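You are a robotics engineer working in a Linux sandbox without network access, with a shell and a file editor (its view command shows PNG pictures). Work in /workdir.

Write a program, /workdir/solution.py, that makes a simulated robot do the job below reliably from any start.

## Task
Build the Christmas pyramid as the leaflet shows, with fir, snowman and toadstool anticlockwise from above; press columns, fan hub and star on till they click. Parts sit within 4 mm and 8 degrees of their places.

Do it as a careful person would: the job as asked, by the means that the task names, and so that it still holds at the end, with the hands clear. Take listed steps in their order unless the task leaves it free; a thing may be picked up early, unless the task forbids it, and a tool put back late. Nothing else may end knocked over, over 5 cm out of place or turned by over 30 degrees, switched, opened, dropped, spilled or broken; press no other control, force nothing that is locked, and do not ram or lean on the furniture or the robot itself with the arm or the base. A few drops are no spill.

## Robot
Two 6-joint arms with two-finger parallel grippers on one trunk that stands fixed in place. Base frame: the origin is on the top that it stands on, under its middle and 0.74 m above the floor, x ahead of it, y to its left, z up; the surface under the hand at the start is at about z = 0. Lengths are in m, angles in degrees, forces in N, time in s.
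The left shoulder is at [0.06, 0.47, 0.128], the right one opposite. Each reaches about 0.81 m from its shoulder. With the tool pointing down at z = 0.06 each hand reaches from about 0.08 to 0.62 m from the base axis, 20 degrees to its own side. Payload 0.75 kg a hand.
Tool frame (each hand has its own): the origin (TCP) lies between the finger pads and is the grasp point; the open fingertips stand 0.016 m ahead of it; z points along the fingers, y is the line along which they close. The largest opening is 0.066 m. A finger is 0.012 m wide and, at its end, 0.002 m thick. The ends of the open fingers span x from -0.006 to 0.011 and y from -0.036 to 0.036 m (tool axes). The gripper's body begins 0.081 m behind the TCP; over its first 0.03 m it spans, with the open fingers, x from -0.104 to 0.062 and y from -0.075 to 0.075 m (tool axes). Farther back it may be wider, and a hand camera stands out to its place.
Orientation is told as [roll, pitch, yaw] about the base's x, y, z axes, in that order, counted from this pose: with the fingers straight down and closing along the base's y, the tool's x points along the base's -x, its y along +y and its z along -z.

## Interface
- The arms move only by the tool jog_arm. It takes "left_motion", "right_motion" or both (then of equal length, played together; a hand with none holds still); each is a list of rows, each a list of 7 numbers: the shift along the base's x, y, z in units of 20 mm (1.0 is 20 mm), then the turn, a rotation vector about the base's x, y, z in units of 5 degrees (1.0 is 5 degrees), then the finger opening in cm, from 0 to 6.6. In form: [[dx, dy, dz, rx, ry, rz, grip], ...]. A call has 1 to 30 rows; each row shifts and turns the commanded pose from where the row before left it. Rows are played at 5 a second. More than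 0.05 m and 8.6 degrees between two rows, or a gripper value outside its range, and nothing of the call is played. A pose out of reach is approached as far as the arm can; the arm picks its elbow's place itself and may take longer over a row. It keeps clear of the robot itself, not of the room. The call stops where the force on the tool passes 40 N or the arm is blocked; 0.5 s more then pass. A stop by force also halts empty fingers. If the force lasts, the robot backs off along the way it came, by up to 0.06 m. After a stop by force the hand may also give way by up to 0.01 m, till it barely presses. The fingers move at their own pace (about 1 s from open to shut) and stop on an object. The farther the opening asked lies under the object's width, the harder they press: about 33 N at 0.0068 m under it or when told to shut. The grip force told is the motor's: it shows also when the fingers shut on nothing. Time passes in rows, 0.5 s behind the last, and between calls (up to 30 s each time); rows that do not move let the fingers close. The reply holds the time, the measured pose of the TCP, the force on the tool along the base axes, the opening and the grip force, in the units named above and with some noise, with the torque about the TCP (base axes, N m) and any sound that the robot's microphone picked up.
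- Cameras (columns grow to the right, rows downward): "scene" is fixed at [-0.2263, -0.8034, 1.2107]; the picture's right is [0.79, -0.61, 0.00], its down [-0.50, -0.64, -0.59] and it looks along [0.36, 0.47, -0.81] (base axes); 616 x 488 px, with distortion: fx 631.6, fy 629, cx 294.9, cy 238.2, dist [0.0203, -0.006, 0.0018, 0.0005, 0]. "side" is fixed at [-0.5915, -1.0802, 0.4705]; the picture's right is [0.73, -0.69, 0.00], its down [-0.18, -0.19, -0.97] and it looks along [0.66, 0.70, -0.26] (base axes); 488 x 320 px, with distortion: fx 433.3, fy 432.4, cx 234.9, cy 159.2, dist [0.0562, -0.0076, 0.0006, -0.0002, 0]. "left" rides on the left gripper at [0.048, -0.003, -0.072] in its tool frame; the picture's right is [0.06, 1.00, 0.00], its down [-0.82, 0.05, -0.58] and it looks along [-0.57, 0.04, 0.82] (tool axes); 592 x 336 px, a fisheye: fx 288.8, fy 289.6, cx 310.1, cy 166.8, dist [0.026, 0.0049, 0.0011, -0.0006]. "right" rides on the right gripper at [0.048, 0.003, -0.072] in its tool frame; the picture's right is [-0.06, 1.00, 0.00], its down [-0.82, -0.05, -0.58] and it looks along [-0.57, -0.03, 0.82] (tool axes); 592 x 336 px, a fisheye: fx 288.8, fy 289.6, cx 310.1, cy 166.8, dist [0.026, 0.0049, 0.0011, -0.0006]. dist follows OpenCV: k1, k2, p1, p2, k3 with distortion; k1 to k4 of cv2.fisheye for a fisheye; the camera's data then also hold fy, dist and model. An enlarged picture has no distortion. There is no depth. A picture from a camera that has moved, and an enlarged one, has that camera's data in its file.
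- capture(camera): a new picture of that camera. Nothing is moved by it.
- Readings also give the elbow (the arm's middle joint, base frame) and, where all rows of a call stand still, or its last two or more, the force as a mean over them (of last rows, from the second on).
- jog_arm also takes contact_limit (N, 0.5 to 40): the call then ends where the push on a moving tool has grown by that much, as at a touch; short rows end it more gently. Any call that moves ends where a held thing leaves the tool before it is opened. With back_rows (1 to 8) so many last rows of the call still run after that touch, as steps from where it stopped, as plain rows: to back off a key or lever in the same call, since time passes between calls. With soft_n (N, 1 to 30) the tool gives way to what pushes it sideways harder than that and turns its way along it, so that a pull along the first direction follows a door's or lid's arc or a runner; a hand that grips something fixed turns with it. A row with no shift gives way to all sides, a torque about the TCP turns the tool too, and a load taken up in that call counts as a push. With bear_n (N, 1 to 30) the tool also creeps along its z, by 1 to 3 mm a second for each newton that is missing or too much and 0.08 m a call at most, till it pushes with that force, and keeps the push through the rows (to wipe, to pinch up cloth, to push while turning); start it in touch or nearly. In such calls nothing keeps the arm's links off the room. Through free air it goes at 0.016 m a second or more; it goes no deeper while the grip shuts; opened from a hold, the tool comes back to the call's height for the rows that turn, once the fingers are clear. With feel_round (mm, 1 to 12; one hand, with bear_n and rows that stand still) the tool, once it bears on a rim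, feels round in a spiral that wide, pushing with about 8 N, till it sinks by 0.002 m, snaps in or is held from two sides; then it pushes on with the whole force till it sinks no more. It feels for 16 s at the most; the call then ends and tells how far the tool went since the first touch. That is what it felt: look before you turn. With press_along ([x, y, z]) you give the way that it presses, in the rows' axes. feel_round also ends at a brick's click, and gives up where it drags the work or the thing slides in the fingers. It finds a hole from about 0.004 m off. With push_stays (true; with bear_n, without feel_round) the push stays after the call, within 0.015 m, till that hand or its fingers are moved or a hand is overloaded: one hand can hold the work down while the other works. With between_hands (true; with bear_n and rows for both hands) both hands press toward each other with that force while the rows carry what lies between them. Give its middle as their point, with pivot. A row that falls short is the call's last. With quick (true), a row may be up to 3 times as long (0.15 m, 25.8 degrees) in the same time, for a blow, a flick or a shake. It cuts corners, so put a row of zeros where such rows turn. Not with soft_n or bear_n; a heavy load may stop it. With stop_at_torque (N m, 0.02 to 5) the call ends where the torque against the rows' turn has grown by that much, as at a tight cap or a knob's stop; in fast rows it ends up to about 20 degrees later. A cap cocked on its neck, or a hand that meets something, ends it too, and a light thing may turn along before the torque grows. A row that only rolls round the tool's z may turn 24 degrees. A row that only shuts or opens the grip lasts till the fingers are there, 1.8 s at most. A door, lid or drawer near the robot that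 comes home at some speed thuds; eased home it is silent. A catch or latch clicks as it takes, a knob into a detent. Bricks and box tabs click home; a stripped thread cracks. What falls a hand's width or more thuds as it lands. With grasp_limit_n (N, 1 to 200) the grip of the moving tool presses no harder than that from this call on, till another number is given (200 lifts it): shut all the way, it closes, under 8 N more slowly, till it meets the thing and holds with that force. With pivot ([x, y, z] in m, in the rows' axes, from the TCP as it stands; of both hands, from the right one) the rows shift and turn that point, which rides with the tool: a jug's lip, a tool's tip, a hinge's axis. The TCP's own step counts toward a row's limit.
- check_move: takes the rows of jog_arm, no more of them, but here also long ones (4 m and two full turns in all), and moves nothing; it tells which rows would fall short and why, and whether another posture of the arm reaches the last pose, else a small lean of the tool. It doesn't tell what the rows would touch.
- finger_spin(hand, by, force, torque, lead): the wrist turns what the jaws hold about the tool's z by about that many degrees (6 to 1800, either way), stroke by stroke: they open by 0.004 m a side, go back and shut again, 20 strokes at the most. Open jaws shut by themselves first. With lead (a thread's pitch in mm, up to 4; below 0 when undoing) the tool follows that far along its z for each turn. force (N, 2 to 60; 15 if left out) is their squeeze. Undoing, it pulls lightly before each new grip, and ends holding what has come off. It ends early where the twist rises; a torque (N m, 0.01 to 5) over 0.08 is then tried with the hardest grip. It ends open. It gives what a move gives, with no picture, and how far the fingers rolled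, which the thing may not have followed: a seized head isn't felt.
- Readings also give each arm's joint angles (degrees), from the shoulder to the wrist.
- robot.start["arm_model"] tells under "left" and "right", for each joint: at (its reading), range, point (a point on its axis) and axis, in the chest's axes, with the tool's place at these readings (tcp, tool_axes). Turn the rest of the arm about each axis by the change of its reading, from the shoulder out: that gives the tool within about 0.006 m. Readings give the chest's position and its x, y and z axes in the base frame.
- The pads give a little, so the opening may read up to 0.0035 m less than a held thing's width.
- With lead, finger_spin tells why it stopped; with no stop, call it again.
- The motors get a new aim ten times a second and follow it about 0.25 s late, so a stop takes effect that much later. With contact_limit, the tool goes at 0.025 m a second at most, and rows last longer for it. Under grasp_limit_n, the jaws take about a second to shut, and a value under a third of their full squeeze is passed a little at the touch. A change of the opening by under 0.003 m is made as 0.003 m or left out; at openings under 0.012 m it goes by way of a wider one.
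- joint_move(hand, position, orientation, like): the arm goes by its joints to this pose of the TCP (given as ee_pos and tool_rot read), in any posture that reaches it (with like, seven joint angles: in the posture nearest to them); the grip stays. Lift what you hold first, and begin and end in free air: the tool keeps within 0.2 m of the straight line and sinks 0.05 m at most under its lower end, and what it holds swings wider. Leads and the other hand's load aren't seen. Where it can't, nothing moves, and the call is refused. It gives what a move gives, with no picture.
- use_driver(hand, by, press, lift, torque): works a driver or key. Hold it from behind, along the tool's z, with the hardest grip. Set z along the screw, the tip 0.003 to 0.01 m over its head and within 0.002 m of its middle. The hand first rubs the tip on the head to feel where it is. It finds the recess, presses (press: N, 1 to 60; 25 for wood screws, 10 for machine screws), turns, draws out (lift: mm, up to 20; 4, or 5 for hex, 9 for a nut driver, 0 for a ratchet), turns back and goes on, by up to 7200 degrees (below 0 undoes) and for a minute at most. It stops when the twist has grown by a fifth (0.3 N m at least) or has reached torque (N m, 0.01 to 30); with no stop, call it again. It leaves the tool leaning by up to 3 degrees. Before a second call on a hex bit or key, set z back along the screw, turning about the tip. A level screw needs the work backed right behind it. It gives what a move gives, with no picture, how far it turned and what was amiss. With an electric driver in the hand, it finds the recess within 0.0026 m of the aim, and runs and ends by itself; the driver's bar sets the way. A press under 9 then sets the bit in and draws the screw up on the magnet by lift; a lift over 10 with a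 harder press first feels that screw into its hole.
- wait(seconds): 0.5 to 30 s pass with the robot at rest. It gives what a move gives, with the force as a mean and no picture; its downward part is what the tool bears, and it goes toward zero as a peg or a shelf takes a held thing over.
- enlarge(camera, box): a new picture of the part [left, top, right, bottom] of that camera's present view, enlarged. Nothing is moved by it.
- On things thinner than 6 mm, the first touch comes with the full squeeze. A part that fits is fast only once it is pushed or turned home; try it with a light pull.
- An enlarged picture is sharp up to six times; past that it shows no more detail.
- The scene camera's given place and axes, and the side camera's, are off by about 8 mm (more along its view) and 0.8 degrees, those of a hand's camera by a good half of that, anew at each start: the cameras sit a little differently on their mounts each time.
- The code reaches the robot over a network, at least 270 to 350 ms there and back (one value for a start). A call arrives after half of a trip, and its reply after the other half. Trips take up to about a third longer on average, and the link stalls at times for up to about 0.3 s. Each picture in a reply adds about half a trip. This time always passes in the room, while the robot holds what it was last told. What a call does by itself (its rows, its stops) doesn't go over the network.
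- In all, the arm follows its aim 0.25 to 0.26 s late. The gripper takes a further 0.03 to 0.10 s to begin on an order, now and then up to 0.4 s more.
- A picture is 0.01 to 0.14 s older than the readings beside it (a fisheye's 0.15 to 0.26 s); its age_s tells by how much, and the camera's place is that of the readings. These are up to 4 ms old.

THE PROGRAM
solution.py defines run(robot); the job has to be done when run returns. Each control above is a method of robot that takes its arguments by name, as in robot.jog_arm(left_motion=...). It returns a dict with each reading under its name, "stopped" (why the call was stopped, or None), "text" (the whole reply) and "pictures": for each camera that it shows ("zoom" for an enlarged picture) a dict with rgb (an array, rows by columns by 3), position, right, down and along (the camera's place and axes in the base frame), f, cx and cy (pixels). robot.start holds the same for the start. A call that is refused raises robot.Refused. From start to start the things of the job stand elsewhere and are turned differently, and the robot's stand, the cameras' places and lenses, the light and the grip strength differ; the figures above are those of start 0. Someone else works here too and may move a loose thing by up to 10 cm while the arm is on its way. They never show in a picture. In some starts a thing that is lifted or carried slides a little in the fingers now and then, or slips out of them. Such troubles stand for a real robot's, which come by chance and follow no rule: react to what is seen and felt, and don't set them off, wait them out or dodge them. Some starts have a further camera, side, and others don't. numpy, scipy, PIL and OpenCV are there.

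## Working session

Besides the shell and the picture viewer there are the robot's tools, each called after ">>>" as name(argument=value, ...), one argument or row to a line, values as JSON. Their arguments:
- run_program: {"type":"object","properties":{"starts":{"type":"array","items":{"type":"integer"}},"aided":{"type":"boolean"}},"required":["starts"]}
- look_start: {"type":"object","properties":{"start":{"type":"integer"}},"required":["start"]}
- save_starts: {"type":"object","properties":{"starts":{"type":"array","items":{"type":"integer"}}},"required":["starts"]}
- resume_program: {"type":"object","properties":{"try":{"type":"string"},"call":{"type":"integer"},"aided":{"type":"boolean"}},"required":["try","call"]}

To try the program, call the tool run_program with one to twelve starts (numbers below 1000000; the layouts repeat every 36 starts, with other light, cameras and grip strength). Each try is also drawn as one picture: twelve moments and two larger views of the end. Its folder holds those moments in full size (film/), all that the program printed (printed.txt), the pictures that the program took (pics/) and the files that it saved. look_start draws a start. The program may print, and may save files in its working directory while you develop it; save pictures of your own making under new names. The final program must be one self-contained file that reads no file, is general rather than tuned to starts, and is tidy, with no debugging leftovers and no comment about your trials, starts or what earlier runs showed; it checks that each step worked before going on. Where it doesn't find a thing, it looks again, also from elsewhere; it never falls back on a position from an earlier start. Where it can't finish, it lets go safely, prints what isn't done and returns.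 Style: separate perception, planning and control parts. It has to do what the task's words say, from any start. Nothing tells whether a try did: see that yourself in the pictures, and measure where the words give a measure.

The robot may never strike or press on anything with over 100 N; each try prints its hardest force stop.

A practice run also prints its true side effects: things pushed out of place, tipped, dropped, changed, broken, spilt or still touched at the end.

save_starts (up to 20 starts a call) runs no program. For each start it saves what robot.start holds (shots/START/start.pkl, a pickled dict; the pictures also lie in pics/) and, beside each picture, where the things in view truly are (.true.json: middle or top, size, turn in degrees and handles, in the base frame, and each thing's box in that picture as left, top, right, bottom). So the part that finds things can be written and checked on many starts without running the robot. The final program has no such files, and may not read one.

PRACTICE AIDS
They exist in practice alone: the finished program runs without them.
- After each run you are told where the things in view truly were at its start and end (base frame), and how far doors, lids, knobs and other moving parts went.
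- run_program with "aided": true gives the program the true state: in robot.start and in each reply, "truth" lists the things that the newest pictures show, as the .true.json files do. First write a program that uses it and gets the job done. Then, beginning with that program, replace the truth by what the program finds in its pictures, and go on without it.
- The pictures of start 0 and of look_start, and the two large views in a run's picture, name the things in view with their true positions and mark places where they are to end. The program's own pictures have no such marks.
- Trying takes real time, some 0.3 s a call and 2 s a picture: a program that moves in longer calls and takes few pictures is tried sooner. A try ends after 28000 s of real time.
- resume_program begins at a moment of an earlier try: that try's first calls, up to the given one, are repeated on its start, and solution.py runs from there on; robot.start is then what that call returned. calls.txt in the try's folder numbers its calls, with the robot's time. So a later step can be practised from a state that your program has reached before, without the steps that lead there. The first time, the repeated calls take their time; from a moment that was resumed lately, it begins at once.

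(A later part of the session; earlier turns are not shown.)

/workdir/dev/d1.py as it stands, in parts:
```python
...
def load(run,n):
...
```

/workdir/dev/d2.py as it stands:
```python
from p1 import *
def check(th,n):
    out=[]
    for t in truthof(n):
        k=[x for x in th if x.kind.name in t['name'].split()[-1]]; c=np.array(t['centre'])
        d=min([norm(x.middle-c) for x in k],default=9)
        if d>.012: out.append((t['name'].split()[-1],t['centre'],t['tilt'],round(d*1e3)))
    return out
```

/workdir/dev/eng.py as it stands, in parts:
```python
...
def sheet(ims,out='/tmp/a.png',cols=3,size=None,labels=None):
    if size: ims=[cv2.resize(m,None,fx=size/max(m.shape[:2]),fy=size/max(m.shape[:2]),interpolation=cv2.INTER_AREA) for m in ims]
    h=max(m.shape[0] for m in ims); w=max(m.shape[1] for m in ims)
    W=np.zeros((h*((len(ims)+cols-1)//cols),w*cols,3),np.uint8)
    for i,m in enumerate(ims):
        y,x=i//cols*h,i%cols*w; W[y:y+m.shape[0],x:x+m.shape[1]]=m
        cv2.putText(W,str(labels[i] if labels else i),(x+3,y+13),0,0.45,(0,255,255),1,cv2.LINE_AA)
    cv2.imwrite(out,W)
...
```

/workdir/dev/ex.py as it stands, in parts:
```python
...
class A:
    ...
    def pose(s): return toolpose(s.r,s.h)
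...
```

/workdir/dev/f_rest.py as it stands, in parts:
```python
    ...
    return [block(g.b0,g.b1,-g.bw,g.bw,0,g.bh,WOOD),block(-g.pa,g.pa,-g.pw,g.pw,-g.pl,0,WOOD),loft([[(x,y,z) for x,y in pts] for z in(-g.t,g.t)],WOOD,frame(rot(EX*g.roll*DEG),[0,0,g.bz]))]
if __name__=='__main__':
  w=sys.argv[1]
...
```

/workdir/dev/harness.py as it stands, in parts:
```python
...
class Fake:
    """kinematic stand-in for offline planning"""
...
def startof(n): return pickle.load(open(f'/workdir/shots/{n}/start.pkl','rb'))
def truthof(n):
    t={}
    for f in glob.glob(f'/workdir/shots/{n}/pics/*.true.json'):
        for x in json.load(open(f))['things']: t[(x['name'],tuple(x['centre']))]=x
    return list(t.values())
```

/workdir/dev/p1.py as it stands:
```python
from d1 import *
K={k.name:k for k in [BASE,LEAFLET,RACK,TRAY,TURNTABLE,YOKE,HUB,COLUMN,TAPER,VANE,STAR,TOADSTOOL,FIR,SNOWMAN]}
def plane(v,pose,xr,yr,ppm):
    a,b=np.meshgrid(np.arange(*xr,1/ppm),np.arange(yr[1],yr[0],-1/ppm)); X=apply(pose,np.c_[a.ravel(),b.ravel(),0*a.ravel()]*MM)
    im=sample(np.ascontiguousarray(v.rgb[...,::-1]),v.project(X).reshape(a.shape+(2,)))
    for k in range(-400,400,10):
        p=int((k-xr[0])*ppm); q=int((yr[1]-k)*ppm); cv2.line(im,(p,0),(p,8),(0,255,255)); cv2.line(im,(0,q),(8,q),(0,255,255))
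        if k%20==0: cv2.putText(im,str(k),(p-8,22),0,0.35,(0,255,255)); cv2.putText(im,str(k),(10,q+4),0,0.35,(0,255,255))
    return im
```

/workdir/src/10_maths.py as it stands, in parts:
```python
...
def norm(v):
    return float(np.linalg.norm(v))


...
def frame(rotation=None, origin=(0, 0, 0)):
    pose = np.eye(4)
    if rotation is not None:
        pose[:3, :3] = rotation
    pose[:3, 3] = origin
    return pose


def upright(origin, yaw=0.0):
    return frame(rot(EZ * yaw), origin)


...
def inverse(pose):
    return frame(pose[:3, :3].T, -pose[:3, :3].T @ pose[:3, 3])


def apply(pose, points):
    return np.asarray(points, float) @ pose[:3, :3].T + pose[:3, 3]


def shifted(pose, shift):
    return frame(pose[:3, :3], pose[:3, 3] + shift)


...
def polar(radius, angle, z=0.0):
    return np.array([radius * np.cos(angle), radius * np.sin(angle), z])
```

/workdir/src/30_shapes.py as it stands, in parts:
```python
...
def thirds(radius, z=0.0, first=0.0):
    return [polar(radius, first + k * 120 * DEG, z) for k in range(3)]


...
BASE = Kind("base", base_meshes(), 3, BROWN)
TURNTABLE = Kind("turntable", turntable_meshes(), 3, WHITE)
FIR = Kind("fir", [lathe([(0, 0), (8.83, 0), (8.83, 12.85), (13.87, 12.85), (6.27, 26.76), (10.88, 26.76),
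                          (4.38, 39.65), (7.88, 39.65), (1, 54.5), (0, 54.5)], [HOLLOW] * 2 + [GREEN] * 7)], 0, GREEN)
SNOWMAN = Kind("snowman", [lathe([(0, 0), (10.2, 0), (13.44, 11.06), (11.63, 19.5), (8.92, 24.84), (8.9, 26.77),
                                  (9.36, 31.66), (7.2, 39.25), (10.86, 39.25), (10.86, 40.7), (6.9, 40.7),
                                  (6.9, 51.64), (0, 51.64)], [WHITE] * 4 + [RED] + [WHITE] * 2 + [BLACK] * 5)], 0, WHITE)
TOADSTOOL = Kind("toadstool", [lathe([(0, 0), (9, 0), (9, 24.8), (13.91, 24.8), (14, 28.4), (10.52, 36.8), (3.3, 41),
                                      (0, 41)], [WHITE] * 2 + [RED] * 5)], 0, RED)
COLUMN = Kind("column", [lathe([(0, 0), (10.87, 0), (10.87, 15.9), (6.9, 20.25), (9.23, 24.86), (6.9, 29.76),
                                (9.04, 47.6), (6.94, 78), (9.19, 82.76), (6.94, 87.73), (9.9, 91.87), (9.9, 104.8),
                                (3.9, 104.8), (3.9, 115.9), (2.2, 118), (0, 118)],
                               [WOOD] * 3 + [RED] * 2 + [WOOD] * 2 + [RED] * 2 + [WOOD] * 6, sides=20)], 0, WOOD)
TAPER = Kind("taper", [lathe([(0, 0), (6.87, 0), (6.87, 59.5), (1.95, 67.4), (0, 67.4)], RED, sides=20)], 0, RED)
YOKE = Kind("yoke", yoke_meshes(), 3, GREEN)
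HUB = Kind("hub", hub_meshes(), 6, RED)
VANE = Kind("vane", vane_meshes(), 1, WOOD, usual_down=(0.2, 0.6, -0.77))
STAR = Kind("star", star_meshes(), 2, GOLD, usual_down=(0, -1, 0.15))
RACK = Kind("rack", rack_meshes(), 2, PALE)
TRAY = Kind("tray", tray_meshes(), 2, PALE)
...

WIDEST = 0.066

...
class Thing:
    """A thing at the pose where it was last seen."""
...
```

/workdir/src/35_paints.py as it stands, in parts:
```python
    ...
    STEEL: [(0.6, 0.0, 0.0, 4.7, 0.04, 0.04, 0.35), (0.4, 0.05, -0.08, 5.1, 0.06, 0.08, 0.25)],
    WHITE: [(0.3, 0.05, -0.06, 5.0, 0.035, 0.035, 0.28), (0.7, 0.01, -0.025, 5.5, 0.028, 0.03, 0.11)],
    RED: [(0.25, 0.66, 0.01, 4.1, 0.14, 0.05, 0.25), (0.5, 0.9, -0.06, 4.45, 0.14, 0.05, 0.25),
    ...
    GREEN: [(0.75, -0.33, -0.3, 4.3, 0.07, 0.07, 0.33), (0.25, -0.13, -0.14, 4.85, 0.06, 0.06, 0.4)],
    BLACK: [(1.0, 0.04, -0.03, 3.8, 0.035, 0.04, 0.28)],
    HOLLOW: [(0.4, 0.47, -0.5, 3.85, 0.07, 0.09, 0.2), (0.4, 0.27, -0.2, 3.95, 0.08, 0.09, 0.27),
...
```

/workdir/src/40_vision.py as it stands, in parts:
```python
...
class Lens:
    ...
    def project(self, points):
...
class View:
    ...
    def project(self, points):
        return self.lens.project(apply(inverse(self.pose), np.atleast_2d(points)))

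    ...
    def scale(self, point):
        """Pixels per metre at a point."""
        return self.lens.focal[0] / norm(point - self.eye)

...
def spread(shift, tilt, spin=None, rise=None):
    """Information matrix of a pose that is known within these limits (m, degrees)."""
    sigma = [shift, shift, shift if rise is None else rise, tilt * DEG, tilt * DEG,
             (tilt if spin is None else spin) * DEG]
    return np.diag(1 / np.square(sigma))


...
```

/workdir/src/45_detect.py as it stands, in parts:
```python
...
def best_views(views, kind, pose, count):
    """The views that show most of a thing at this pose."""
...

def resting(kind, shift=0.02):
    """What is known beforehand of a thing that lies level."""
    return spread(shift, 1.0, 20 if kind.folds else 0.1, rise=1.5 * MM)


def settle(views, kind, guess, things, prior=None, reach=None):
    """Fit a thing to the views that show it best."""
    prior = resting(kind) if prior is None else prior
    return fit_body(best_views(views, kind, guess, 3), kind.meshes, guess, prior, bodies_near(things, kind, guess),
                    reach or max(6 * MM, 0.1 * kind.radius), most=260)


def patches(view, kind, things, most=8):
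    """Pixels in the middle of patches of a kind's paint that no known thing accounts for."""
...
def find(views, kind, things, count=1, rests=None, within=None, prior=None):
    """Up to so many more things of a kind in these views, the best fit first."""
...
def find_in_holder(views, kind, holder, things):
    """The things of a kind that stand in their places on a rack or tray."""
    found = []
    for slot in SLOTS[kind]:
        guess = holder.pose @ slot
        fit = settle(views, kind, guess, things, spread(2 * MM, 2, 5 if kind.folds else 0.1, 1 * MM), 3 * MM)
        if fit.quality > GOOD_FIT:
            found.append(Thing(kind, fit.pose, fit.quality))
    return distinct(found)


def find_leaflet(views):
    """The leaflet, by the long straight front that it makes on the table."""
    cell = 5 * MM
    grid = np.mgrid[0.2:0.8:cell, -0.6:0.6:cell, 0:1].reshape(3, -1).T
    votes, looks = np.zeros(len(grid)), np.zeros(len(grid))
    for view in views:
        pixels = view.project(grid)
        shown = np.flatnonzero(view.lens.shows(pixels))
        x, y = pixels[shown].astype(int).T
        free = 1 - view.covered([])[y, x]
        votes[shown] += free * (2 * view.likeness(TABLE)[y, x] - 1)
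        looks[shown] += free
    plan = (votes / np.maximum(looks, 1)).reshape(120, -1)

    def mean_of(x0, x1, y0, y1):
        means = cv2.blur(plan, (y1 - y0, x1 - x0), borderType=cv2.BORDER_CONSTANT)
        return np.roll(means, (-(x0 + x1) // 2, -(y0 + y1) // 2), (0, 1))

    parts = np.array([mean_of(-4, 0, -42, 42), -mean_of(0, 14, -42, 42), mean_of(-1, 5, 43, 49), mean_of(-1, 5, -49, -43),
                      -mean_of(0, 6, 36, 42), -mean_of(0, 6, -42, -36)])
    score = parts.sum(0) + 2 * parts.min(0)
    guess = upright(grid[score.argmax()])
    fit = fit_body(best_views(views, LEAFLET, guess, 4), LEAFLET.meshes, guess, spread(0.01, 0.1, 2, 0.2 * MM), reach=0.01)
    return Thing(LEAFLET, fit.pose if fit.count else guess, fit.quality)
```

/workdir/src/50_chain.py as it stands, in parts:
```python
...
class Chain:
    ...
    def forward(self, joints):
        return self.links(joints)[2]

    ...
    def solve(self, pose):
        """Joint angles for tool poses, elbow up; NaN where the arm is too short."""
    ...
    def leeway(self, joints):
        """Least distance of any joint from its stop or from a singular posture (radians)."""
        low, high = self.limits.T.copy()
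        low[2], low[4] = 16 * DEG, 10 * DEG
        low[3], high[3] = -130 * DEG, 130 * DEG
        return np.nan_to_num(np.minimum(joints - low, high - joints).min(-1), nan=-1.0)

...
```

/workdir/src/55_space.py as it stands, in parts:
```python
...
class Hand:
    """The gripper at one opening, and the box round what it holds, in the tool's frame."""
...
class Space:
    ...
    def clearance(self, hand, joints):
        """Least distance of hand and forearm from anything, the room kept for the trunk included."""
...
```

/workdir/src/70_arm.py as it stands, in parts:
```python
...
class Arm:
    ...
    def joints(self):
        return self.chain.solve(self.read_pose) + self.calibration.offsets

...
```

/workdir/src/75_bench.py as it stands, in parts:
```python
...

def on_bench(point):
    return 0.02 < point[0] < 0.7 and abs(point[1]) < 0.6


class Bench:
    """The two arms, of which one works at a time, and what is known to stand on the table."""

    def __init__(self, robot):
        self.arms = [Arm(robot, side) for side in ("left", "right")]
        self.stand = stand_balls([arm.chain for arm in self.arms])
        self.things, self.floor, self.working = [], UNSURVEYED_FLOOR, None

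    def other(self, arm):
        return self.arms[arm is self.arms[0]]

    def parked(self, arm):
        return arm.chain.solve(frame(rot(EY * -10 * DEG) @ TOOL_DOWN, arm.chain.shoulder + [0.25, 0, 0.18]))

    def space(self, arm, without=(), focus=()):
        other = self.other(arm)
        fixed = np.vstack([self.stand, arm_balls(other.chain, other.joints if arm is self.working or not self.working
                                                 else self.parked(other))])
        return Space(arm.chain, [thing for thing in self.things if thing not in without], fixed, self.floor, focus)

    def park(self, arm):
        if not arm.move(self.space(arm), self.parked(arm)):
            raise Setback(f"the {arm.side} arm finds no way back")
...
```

```bash
cd /workdir; cat > src/60_grips.py <<'E'
# ----------------------------------------------------------------------------
# Planning: how to hold a part, and by which way to bring it to its place
# ----------------------------------------------------------------------------

PAD_X, TIP_Z = 3.8 * MM, 16.3 * MM
STANDOFF = 0.06


class Grip:
    """The tool's pose in a part's frame, with the openings before, in and after the hold."""

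    def __init__(self, point, closing, tilt, width, bite, cost):
        along = rot(closing * tilt) @ -EZ
        axes = np.c_[np.cross(closing, along), closing, along]
        self.pose = frame(axes, point - axes @ [PAD_X, 0, TIP_Z - bite])
        self.point, self.width, self.cost = point, width, cost + 0.8 * tilt ** 2
        self.wide, self.loose = min(WIDEST, width + 11 * MM), min(WIDEST, width + 7 * MM)

    def suits(self, kind):
        """Whether the hand, shut on the part, touches it with the pads alone."""
        points = apply(inverse(self.pose), kind.fine)
        pads = points[:, 2] > -12 * MM
        distances = Hand(self.width).distances(points)
        return distances[pads].min() > -0.4 * MM and distances[~pads].min(initial=1) > 0.5 * MM


def pinches(point, width, bite, cost=0.0, closings=(EY,)):
    """Grips on one spot (mm) at all tilts; the fingertips reach past that spot by the bite."""
    return [Grip(np.array(point) * MM, closing, tilt * DEG, width * MM, bite * MM, cost)
            for closing in closings for tilt in range(-90, 91, 10)]


GRIPS = {kind: [grip for grip in grips if grip.suits(kind)] for kind, grips in {
    TURNTABLE: pinches((0, 0, 80), 12.9, 9) + pinches((0, 0, 58), 12.9, 9, 0.3),
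    FIR: pinches((0, 0, 26.8), 21.8, 8),
    SNOWMAN: pinches((0, 0, 48), 13.8, 4) + pinches((0, 0, 40), 21.7, 9, 0.5),
    TOADSTOOL: pinches((0, 0, 26.6), 28, 8),
    COLUMN: pinches((0, 0, 98), 19.8, 9) + pinches((0, 0, 47.6), 18.1, 9, 1.0),
    TAPER: pinches((0, 0, 48), 13.7, 9) + pinches((0, 0, 36), 13.7, 6, 0.5),
    YOKE: pinches((26, 0, 7.5), 13.2, 3.5, 0, (EY, -EY)) + pinches((42, 0, 7.5), 13.2, 3.5, 0.5, (EY, -EY)),
    HUB: pinches((0, 0, 12), 57.3, 7),
    VANE: pinches((10, 0, 8.5), 9.8, 4, 0, (EY, -EY)) + pinches((15, 0, 7), 9.8, 5, 0.3, (EY, -EY)),
    STAR: pinches((0, 0, 8.5), 17.9, 4, 0, (EX,)) + pinches((0, 0, 8.5), 17.9, 4, 0, (EY,))
    + pinches((0, 0, 33.7), 10, 9, 1.0, (EY,)),
}.items()}


def grip_turns(kind):
    """The turns about its axis at which a part offers the same grips."""
    count = 24 if kind in (TURNTABLE, HUB) else len(kind.turns)
    return np.array([upright((0, 0, 0), k * 2 * np.pi / count) for k in range(count)])


def backed(tool, distance=STANDOFF):
    """Tool poses drawn back along their own axis."""
    return tool @ frame(None, EZ * -distance)


def raised(tool, height):
    return frame(None, EZ * height) @ tool


def strain(chain, joints):
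    """How ill postures suit fine work; infinite where they cannot be taken."""
    stretch = np.maximum(62 * DEG - joints[..., 2], 0) / (12 * DEG)
    straight = np.maximum(30 * DEG - joints[..., 4], 0) / (12 * DEG)
    twist = joints[..., 3] / (70 * DEG)
    return np.where(chain.leeway(joints) > 6 * DEG, stretch ** 2 + straight ** 2 + twist ** 2, np.inf)


class Holds:
    """All ways for one arm to hold a part at some poses; their room is checked only on demand."""

    def __init__(self, arm, space, kind, poses, rise):
        self.arm, self.space, self.grips, self.poses, self.rise = arm, space, GRIPS[kind], np.array(poses), rise
        in_part = grip_turns(kind) @ np.array([grip.pose for grip in self.grips])[:, None]
        self.tools = self.poses[:, None, None] @ in_part
        chain = arm.chain
        self.costs = strain(chain, chain.solve(self.tools)) + np.array([[grip.cost] for grip in self.grips]) / 2
        for other in (backed(self.tools), raised(self.tools, rise)):
            self.costs += 0.2 * strain(chain, chain.solve(other))
        if not kind.folds:
            self.costs += (self.tools[..., 2, 1] / 0.2) ** 2
        for number, grip in enumerate(self.grips):
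            hand, tools = Hand(grip.wide), self.tools[:, number]
            heights = tools[..., 2, :3] @ hand.corners.T + tools[..., 2, 3:] - np.repeat(hand.slack, 8)
            self.costs[:, number][heights.min(-1) < 1.2 * MM] = np.inf
        self.checked = np.zeros(self.costs.shape, bool)

    @property
    def least(self):
        return self.costs.min(2)

    def tool(self, pose, grip):
        return self.tools[pose, grip, self.costs[pose, grip].argmin()]

    def settled(self, pose, grip):
        """Check the room for the cheapest turn of this hold; True if that was known already."""
        index = pose, grip, self.costs[pose, grip].argmin()
        if self.checked[index]:
            return True
        self.checked[index] = True
        tool, hand, room = self.tools[index], Hand(self.grips[grip].wide), np.inf
        for other, extra in ((tool, 0), (backed(tool), 4 * MM), (raised(tool, self.rise), 0),
                             (backed(tool, STANDOFF / 2), 0), (raised(tool, self.rise / 2), 0)):
            room = min(room, self.space.clearance(hand, self.arm.chain.solve(other)) - extra)
            if room < 1 * MM:
                break
        self.costs[index] += np.inf if room < 1 * MM else (max(7 * MM - room, 0) / (4 * MM)) ** 2
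        return False


Leg = namedtuple("Leg", "arm grip pick place goal cost")


def direct_leg(starts, ends):
    """The cheapest way for one arm from the start to one of the ends, or None."""
    for _ in range(4000):
        costs = np.array([start.least + end.least for start, end in zip(starts, ends)])
        side, goal, grip = np.unravel_index(costs.argmin(), costs.shape)
        start, end = starts[side], ends[side]
        if np.isinf(costs.min()):
            break
        if start.settled(0, grip) and end.settled(goal, grip):
            return Leg(start.arm, start.grips[grip], start.tool(0, grip), end.tool(goal, grip), goal, costs.min())
    return None


def leg_to_stop(starts, stops, ends):
    """The first leg of the cheapest way that puts the part down once in between, or None."""
    for _ in range(6000):
        first = np.array([start.least + stop.least for start, stop in zip(starts, stops)])
        second = np.array([stop.least + end.least.min(0) for stop, end in zip(stops, ends)])
        costs = first.min((0, 2)) + second.min((0, 2))
        goal = costs.argmin()
        if np.isinf(costs[goal]):
            break
        side, grip = np.unravel_index(first[:, goal].argmin(), first[:, goal].shape)
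        next_side, next_grip = np.unravel_index(second[:, goal].argmin(), second[:, goal].shape)
        start, stop, end = starts[side], stops[side], ends[next_side]
        if (start.settled(0, grip) and end.settled(end.least[:, next_grip].argmin(), next_grip)
                and stop.settled(goal, grip) and stops[next_side].settled(goal, next_grip)):
            return Leg(start.arm, start.grips[grip], start.tool(0, grip), stop.tool(goal, grip), goal, costs[goal])
    return None


def stopping_poses(part, things, stand):
    """Poses on free spots of the table where a part can be put down and taken anew."""
    kind = part.kind
    taken = np.vstack([stand[:, :3]] + [apply(thing.pose, thing.kind.coarse) for thing in things if thing is not part])
    spots = np.mgrid[0.14:0.5:0.02, -0.44:0.45:0.02, 0:1].reshape(3, -1).T
    rests = [np.eye(4)] if kind is not VANE else kind.rests[:1]
    breadth = np.hypot(*(apply(rests[0], kind.verts) - apply(rests[0], kind.middle))[:, :2].T).max()
    room = np.minimum(cdist(spots[:, :2], taken[:, :2]).min(1) - breadth, 0.07)
    chosen = []
    for wanted in (part.middle, (0.3, 0.25, 0), (0.3, -0.25, 0), (0.22, 0.1, 0), (0.22, -0.1, 0), (0.4, 0.1, 0)):
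        best = np.argmax(4 * room - np.linalg.norm(spots - wanted, axis=1))
        if room[best] > 0.015 and best not in chosen:
            chosen.append(best)
    yaws = np.arange(0, 360 / kind.folds, 20) * DEG if len(grip_turns(kind)) < 24 else [0.0]
    return [upright(spots[index], yaw) @ shifted(rest, -apply(rest, kind.middle) * [1, 1, 0])
            for index in chosen for rest in rests for yaw in yaws]

E
cat > dev/g1.py <<'E'
from p1 import *
def scene(n):
    B=Bench(Fake(startof(n))); B.things=[Thing(K[k],p,q) for k,p,q in pickle.load(open(f'det_{n}.pkl','rb'))]; B.floor=0; B.working=B.arms[0]
    for a in B.arms: a.robot.put(a.side,a.chain.forward(B.parked(a))); a.reply=a.robot.r
    return B
def holds(B,part,poses,rise):
    return [Holds(a,B.space(a,[part],[apply(p,part.kind.middle) for p in poses[:8]]),part.kind,poses,rise) for a in B.arms]
def desc(B,l):
    if l is None: return 'NONE'
    q=l.arm.chain.solve(l.place); t=np.arccos(-l.grip.pose[2,2])/DEG; up=l.place[2,0]>0
    return f"{l.arm.side[0]}{t:.0f}{'^' if up else 'v'}c{l.cost:.1f}e{q[2]/DEG:.0f}"
def go(B,kind,poses,depth):
    parts=[t for t in B.things if t.kind is kind and not hasattr(t,'done')]
    if not parts: parts=[Thing(kind,upright((.25,-.3,0)) if kind is not VANE else upright((.3,.5,0))@VANE.rests[0])]; B.things+=parts
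    t0=time.time(); best=None
    for p in parts:
        s=holds(B,p,[p.pose],.025); e=holds(B,p,poses,depth+.02); l=direct_leg(s,e)
        if l and (best is None or l.cost<best[0].cost): best=(l,p)
    txt=desc(B,best[0] if best else None)
    if best is None or best[0].cost>9:
        p=parts[0]; s=holds(B,p,[p.pose],.025); e=holds(B,p,poses,depth+.02); st=stopping_poses(p,B.things,B.stand)
        txt+='/'+desc(B,leg_to_stop(s,[Holds(a,B.space(a,[p]),kind,st,.025) for a in B.arms],e))
    p=best[1] if best else parts[0]; g=best[0].goal if best else 0; p.pose=poses[g]; p.done=1
    return p,g,f"{kind.name[:4]}:{txt}({time.time()-t0:.1f})"
if __name__=='__main__':
    print({k.name:len(g) for k,g in GRIPS.items()})
    for n in map(int,sys.argv[1:]):
        B=scene(n); base=B.things[0].pose; out=[]; print(n,base[:2,3])
        far=lambda ps: sorted(ps,key=lambda p:-norm(p[:3,3]-B.arms[1].chain.shoulder))
        tt,_,s=go(B,TURNTABLE,[base@upright(EZ*.0281,n)],.017); out.append(s)
        for k,p in zip((FIR,SNOWMAN,TOADSTOOL),far([tt.pose@upright(a*MM) for a in thirds(34,7.2)])): out.append(go(B,k,[p],.01)[2])
        for p in far([base@upright(a*MM) for a in thirds(68.5,24.3)]): out.append(go(B,COLUMN,[p],.0125)[2])
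        for p in far([base@upright(a*MM) for a in thirds(83.41,27.2,60*DEG)]): out.append(go(B,TAPER,[p],.013)[2])
        out.append(go(B,YOKE,[base@upright(EZ*.1291)],.034)[2])
        hub,_,s=go(B,HUB,[base@upright(EZ*.149,n)],.014); out.append(s)
        ps=[hub.pose@upright(polar(.0193,k*60*DEG,.021),k*60*DEG) for k in range(6)]
        for k in range(6): _,g,s=go(B,VANE,ps,.016); ps.pop(g); out.append(s)
        out.append(go(B,STAR,[hub.pose@upright(EZ*.021,k*15*DEG) for k in range(12)],.01)[2])
        print(' '.join(out))
E
cd dev; timeout 500 python3 g1.py 0 1 2 3
```

```text
{'turntable': 35, 'fir': 19, 'snowman': 37, 'toadstool': 19, 'column': 38, 'taper': 38, 'yoke': 43, 'hub': 19, 'vane': 50, 'star': 45}
0 [ 0.321 -0.043]
turn:r0^c0.0e69(0.1) fir:r20vc0.5e63(0.3) snow:r20^c0.2e70(0.2) toad:r30^c0.8e113(0.3) colu:r10^c0.1e65(0.3) colu:r10^c0.0e66(0.2) colu:r0vc0.0e86(0.1) tape:r10^c2.4e51(1.0) tape:r0^c0.0e83(0.2) tape:r0^c0.0e84(0.1) yoke:NONE/NONE(0.3) hub:l20^c1.8e60(0.3) vane:l20vc0.5e65(0.8) vane:l40vc1.7e73(0.6) vane:l40vc3.0e61(0.5) vane:l30^c10.2e41/l0^c1.5e70(0.8) vane:NONE/l10^c1.5e100(0.6) vane:NONE/NONE(0.3) star:NONE/NONE(0.2)
1 [0.291 0.073]
turn:r20^c0.2e62(0.1) fir:NONE/r30^c0.5e77(0.5) snow:r20^c0.2e63(0.1) toad:r20vc0.2e71(0.1) colu:r40vc0.6e65(0.3) colu:r30vc0.2e64(0.2) colu:r10vc0.0e69(0.1) tape:NONE/r0vc0.2e102(1.3) tape:r10^c1.0e55(0.5) tape:r10vc0.0e70(0.1) yoke:r20^c0.2e68(0.1) hub:l0^c0.6e74(0.3) vane:l0vc0.6e76(1.5) vane:l0^c0.7e73(1.1) vane:l0^c0.8e77(0.8) vane:l0^c1.0e66(0.5) vane:l10vc2.0e71(0.2) vane:NONE/NONE(0.3) star:NONE/NONE(0.3)
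2 [0.377 0.027]
turn:l10^c0.1e65(0.1) fir:r60vc4.5e88(0.2) snow:r30^c0.4e72(0.1) toad:r20vc0.1e76(0.1) colu:r50^c1.6e63(0.4) colu:r20^c0.2e62(0.2) colu:r10^c0.1e67(0.1) tape:NONE/r0vc0.1e102(1.1) tape:r40^c1.2e61(0.4) tape:r0^c0.0e67(0.1) yoke:NONE/NONE(0.2) hub:l20^c0.2e72(0.1) vane:l20vc0.5e73(0.8) vane:l20^c0.8e69(0.7) vane:l30^c2.4e71(0.5) vane:NONE/l10vc5.2e117(0.7) vane:NONE/l10vc6.0e119(0.5) vane:NONE/NONE(0.3) star:NONE/NONE(0.3)
3 [0.348 0.016]
turn:r20vc0.1e70(0.1) fir:l50vc7.2e77(0.2) snow:r20vc0.2e71(0.1) toad:r20vc0.3e75(0.1) colu:r30vc0.2e68(0.2) colu:r30vc0.2e69(0.2) colu:r10vc0.0e78(0.1) tape:NONE/r10^c0.0e66(1.2) tape:r10^c0.0e72(0.2) tape:r10^c0.0e74(0.1) yoke:NONE/NONE(0.2) hub:l20^c1.0e74(0.3) vane:l20^c0.8e80(0.7) vane:l20^c1.1e66(0.5) vane:l30^c2.1e74(0.4) vane:l20^c3.9e52(0.3) vane:NONE/NONE(0.3) vane:l30vc2.6e61(0.1) star:NONE/NONE(0.3)
```

```bash
cd /workdir/dev; cat > g2.py <<'E'
from g1 import *
B=scene(0); y=[t for t in B.things if t.kind is YOKE][0]; print(y.pose, YOKE.rests[0], VANE.rests, STAR.rests)
for k in (YOKE,VANE,STAR,SNOWMAN,TURNTABLE): print(k.name,[(round(g.point[0]*1e3+g.point[2]*1e3),int(round(np.arctan2(g.pose[0,2]+g.pose[1,2],-g.pose[2,2])/DEG))) for g in GRIPS[k]])
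s=holds(B,y,[y.pose],.025); print(s[1].least)
E
timeout 100 python3 g2.py
```

```text
[[-0.436 -0.9    0.     0.358]
 [ 0.9   -0.436  0.002 -0.256]
 [-0.002  0.001  1.    -0.006]
 [ 0.     0.     0.     1.   ]] [[ 1.  0. -0.  0.]
 [ 0.  1.  0.  0.]
 [ 0.  0.  1.  0.]
 [ 0.  0.  0.  1.]] [array([[ 0.976, -0.07 ,  0.208,  0.   ],
       [-0.07 ,  0.797,  0.599,  0.   ],
       [-0.208, -0.599,  0.773,  0.016],
       [ 0.   ,  0.   ,  0.   ,  1.   ]]), array([[ 1.   ,  0.   ,  0.   ,  0.   ],
       [ 0.   ,  0.442,  0.897,  0.   ],
       [ 0.   , -0.897,  0.442,  0.011],
       [ 0.   ,  0.   ,  0.   ,  1.   ]]), array([[ 0.99 ,  0.   ,  0.142,  0.   ],
       [ 0.   ,  1.   ,  0.   ,  0.   ],
       [-0.142,  0.   ,  0.99 ,  0.017],
       [ 0.   ,  0.   ,  0.   ,  1.   ]]), array([[ 0.969,  0.167, -0.18 ,  0.   ],
       [ 0.167,  0.086,  0.982,  0.   ],
       [ 0.18 , -0.982,  0.055,  0.006],
       [ 0.   ,  0.   ,  0.   ,  1.   ]]), array([[ 1.   ,  0.   ,  0.   ,  0.   ],
       [ 0.   ,  0.826, -0.564,  0.   ],
       [ 0.   ,  0.564,  0.826,  0.015],
       [ 0.   ,  0.   ,  0.   ,  1.   ]]), array([[ 0.928,  0.319, -0.191,  0.   ],
       [ 0.319, -0.419,  0.85 ,  0.   ],
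       [ 0.191, -0.85 , -0.491,  0.011],
       [ 0.   ,  0.   ,  0.   ,  1.   ]]), array([[ 0.   ,  0.   , -1.   ,  0.   ],
       [ 0.   ,  1.   ,  0.   ,  0.   ],
       [ 1.   ,  0.   ,  0.   ,  0.005],
       [ 0.   ,  0.   ,  0.   ,  1.   ]]), array([[ 0.964, -0.18 , -0.194,  0.   ],
       [-0.18 ,  0.091, -0.979,  0.   ],
       [ 0.194,  0.979,  0.055,  0.006],
       [ 0.   ,  0.   ,  0.   ,  1.   ]]), array([[-0.997, -0.   , -0.08 ,  0.   ],
       [ 0.   ,  1.   , -0.   ,  0.   ],
       [ 0.08 ,  0.   , -0.997,  0.012],
       [ 0.   ,  0.   ,  0.   ,  1.   ]]), array([[ 0.902,  0.419,  0.103,  0.   ],
       [ 0.419, -0.795, -0.44 ,  0.   ],
       [-0.103,  0.44 , -0.892,  0.016],
       [ 0.   ,  0.   ,  0.   ,  1.   ]])] [array([[ 0.983, -0.141, -0.12 ,  0.   ],
       [-0.141, -0.148, -0.979,  0.   ],
       [ 0.12 ,  0.979, -0.165,  0.011],
       [ 0.   ,  0.   ,  0.   ,  1.   ]]), array([[-0.809,  0.   ,  0.588,  0.   ],
       [ 0.   ,  1.   , -0.   ,  0.   ],
       [-0.588,  0.   , -0.809,  0.043],
       [ 0.   ,  0.   ,  0.   ,  1.   ]]), array([[ 0.24 ,  0.1  ,  0.966,  0.   ],
       [ 0.1  ,  0.987, -0.127,  0.   ],
       [-0.966,  0.127,  0.227,  0.009],
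       [ 0.   ,  0.   ,  0.   ,  1.   ]]), array([[ 1.,  0., -0.,  0.],
       [ 0.,  1.,  0.,  0.],
       [ 0.,  0.,  1.,  0.],
       [ 0.,  0.,  0.,  1.]])]
yoke [(34, 40), (34, 30), (34, 20), (34, 10), (34, 0), (34, -10), (34, -20), (34, -30), (34, -40), (34, -50), (34, -60), (34, -50), (34, -40), (34, -30), (34, -20), (34, -10), (34, 0), (34, 10), (34, 20), (34, 30), (34, 40), (50, 60), (50, 50), (50, 40), (50, 30), (50, 20), (50, 10), (50, 0), (50, -10), (50, -20), (50, -30), (50, -40), (50, -50), (50, -40), (50, -30), (50, -20), (50, -10), (50, 0), (50, 10), (50, 20), (50, 30), (50, 40), (50, 50)]
vane [(18, 90), (18, 80), (18, 70), (18, 60), (18, 50), (18, 40), (18, 30), (18, 20), (18, 10), (18, 0), (18, -10), (18, -20), (18, -30), (18, -40), (18, -30), (18, -20), (18, -10), (18, 0), (18, 10), (18, 20), (18, 30), (18, 40), (18, 50), (18, 60), (18, 70), (18, 80), (18, 90), (22, 90), (22, 80), (22, 70), (22, 60), (22, 50), (22, 40), (22, 30), (22, 20), (22, 10), (22, 0), (22, -10), (22, -20), (22, -10), (22, 0), (22, 10), (22, 20), (22, 30), (22, 40), (22, 50), (22, 60), (22, 70), (22, 80), (22, 90)]
star [(8, -90), (8, -80), (8, -70), (8, 60), (8, 70), (8, 80), (8, 90), (8, 90), (8, 80), (8, 70), (8, 60), (8, 50), (8, 40), (8, 30), (8, 20), (8, 10), (8, 0), (8, -10), (8, -20), (8, -30), (8, -40), (8, -50), (8, -60), (8, -70), (8, -80), (8, -90), (34, 90), (34, 80), (34, 70), (34, 60), (34, 50), (34, 40), (34, 30), (34, 20), (34, 10), (34, 0), (34, -10), (34, -20), (34, -30), (34, -40), (34, -50), (34, -60), (34, -70), (34, -80), (34, -90)]
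snowman [(48, 90), (48, 80), (48, 70), (48, 60), (48, 50), (48, 40), (48, 30), (48, 20), (48, 10), (48, 0), (48, -10), (48, -20), (48, -30), (48, -40), (48, -50), (48, -60), (48, -70), (48, -80), (40, 90), (40, 80), (40, 70), (40, 60), (40, 50), (40, 40), (40, 30), (40, 20), (40, 10), (40, 0), (40, -10), (40, -20), (40, -30), (40, -40), (40, -50), (40, -60), (40, -70), (40, -80), (40, -90)]
turntable [(80, 90), (80, 80), (80, 70), (80, 60), (80, 50), (80, 40), (80, 30), (80, 20), (80, 10), (80, 0), (80, -10), (80, -20), (80, -30), (80, -40), (80, -50), (80, -60), (80, -70), (80, -80), (80, -90), (58, 90), (58, 80), (58, 70), (58, 60), (58, 50), (58, 40), (58, 30), (58, 20), (58, -20), (58, -30), (58, -40), (58, -50), (58, -60), (58, -70), (58, -80), (58, -90)]
[[inf inf inf inf inf inf inf inf inf inf inf inf inf inf inf inf inf inf inf inf inf inf inf inf inf inf inf inf inf inf inf inf inf inf inf inf inf inf inf inf inf
  inf inf]]
```

```bash
cd /workdir/dev; cat > d3.py <<'E'
from d2 import *
ims=[];lab=[]
for run,n in (('019',1),('019',3),('019',5)):
    B,V,C,_=load(run,n); T=truthof(n)
    for t in T:
        if 'snow' in t['name'] or ('vane' in t['name'] and 5<t['tilt']<38):
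            k=SNOWMAN if 'snow' in t['name'] else VANE
            c=np.array(t['centre']); pose=upright(c-k.middle)
            for v in best_views(V,k,pose,2):
                u=v.project(c)[0].astype(int); w=int(k.radius*1.6*v.scale(c))
                im=cv2.getRectSubPix(v.rgb[...,::-1].copy(),(2*w,2*w),tuple(map(float,u)))
                ims.append(cv2.resize(im,(200,200),interpolation=cv2.INTER_CUBIC))
                f=settle([v],k,pose,[]) if k is SNOWMAN else NO_FIT
                lab.append(f"{n} {f.quality:.2f} {[round(p[0],3) for p in patches(v,k,[],30) if norm(np.subtract(p[1],u))<w]}")
sheet(ims,cols=5,labels=lab)
E
timeout 200 python3 d3.py
```

```text
(no output)
```

View /tmp/a.png

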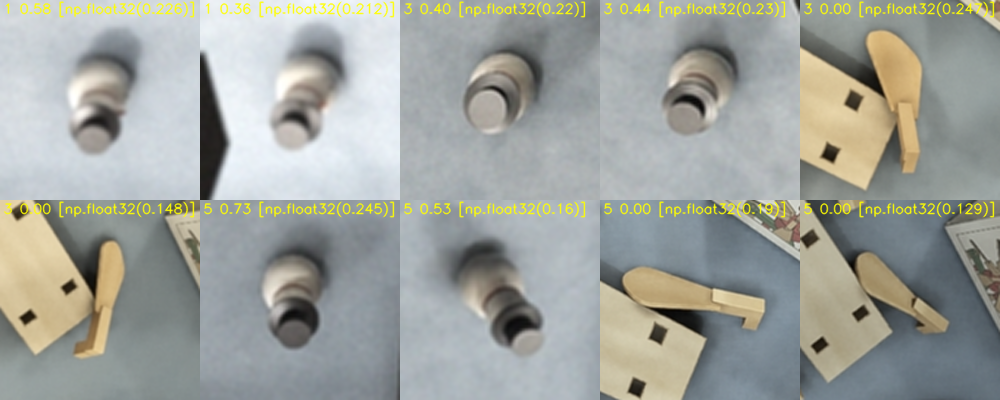

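```bash
cd /workdir; python3 - <<'E'
import re
def sub(f,a,b):
    s=open(f).read(); assert a in s,(f,a); open(f,'w').write(s.replace(a,b,1))
sub('src/35_paints.py',"BLACK: [(1.0, 0.04, -0.03, 3.8, 0.035, 0.04, 0.28)],","BLACK: [(0.7, 0.04, -0.03, 3.8, 0.035, 0.04, 0.28), (0.3, 0.03, -0.02, 4.8, 0.03, 0.03, 0.35)],")
sub('src/35_paints.py',"WHITE: [(0.3, 0.05, -0.06, 5.0, 0.035, 0.035, 0.28), (0.7, 0.01, -0.025, 5.5, 0.028, 0.03, 0.11)],","WHITE: [(0.2, 0.09, -0.1, 4.8, 0.04, 0.04, 0.3), (0.3, 0.05, -0.06, 5.1, 0.035, 0.035, 0.25),\n            (0.5, 0.01, -0.025, 5.5, 0.028, 0.03, 0.11)],")
sub('src/45_detect.py',"""def resting(kind, shift=0.02):
    \"\"\"What is known beforehand of a thing that lies level.\"\"\"
    return spread(shift, 1.0, 20 if kind.folds else 0.1, rise=1.5 * MM)
""","""def resting(kind):
    \"\"\"What is known beforehand of a thing that lies level.\"\"\"
    return spread(0.02, 0.3, 20, rise=0.15 * MM)
""")
sub('src/45_detect.py',"spread(2 * MM, 2, 5 if kind.folds else 0.1, 1 * MM), 3 * MM)","spread(2 * MM, 1.5, 5, 0.3 * MM), 3 * MM)")
s=open('src/45_detect.py').read()
s=s.replace("def find_leaflet(views):",'''def on_bench(point):
    return 0.02 < point[0] < 0.7 and abs(point[1]) < 0.6


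def find_loose(views, wanted, things):
    """The holders and as many loose parts as wanted; the usual poses are tried first for all kinds."""
    found = []

    def add(kind, more):
        found.extend(more[:wanted[kind] - sum(thing.kind is kind for thing in found)])

    def lacking():
        counts = ((kind, count - sum(thing.kind is kind for thing in found)) for kind, count in wanted.items())
        return ((kind, count) for kind, count in counts if count > 0)

    for kind, count in lacking():
        for holder in [thing for thing in found if thing.kind is HOLDERS.get(kind)]:
            add(kind, find_in_holder(views, kind, holder, things + found))
        count -= sum(thing.kind is kind for thing in found)
        add(kind, find(views, kind, things + found, count, within=on_bench) if count else [])
    for kind, count in lacking():
        add(kind, find(views, kind, things + found, count, kind.rests[:5], on_bench, spread(0.02, 15, 20, 8 * MM)))
    return found


def find_leaflet(views):''')
open('src/45_detect.py','w').write(s)
sub('src/75_bench.py',"""def on_bench(point):
    return 0.02 < point[0] < 0.7 and abs(point[1]) < 0.6


""","")
sub('src/30_shapes.py',"WIDEST = 0.066","""HOLDERS = {COLUMN: RACK, TAPER: RACK, VANE: TRAY}
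KIT = {RACK: 1, TRAY: 1, TURNTABLE: 1, YOKE: 1, HUB: 1, COLUMN: 3, TAPER: 3, VANE: 6, STAR: 1, TOADSTOOL: 1, FIR: 1,
       SNOWMAN: 1}

WIDEST = 0.066""")
E
cat > dev/d4.py <<'E'
from d2 import *
for a in sys.argv[1:]:
    run,n=a.split(':'); n=int(n); B,V,C,_=load(run,n); t=time.time()
    th=[Thing(BASE,B.arms[0].calibration.target),find_leaflet(V)]; th+=find_loose(V,KIT,th)
    print(a,len(th),round(time.time()-t),' '.join(f"{x.kind.name[:3]}{x.quality*100:.0f}" for x in th),[c for c in check(th,n) if c[0]!='yoke'],flush=True)
    pickle.dump([(x.kind.name,x.pose,x.quality) for x in th],open(f'det_{n}.pkl','wb'))
E
cd dev; (timeout 400 python3 d4.py 019:0 019:1 019:3 019:5 > /tmp/o1 &  timeout 400 python3 d4.py 019:7 019:10 018:2 018:4 > /tmp/o2; wait; cat /tmp/o1 /tmp/o2)
```

```text
019:0 23 15 bas100 lea48 rac66 tra59 tur73 yok74 hub70 col73 col72 col69 tap91 tap91 tap75 van82 van90 van86 van85 van80 van73 sta69 toa71 fir85 sno72 []
019:1 23 26 bas100 lea70 rac50 tra73 tur70 yok70 hub65 col64 col61 col56 tap87 tap81 tap80 van86 van81 van78 van76 van65 van51 sta59 toa66 fir85 sno66 []
019:3 23 18 bas100 lea44 rac68 tra72 tur87 yok94 hub74 col79 col74 col64 tap98 tap96 tap93 van86 van88 van87 van85 van82 sta55 toa78 fir88 sno86 van77 []
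019:5 23 13 bas100 lea73 rac68 tra81 tur76 yok91 hub78 col78 col77 col72 tap91 tap87 tap63 van96 van92 van92 van86 van80 van58 sta64 toa76 fir81 sno62 []
019:7 23 11 bas100 lea73 rac59 tra78 tur82 yok86 hub73 col75 col70 col69 tap91 tap88 tap80 van81 van91 van91 van90 van83 van83 sta68 toa70 fir83 sno77 []
019:10 23 17 bas100 lea68 rac71 tra74 tur79 yok87 hub63 col77 col74 col73 tap98 tap95 tap91 van88 van88 van79 van77 van73 van70 toa70 fir90 sno87 sta65 []
018:2 23 13 bas100 lea47 rac73 tra77 tur69 yok93 hub60 col76 col73 col72 tap92 tap87 tap80 van84 van93 van91 van91 van89 van80 sta73 toa73 fir88 sno88 []
018:4 23 13 bas100 lea42 rac73 tra71 tur76 yok83 hub70 col72 col68 col64 tap84 tap80 tap72 van88 van90 van84 van82 van82 van80 sta70 toa70 fir78 sno65 []
```

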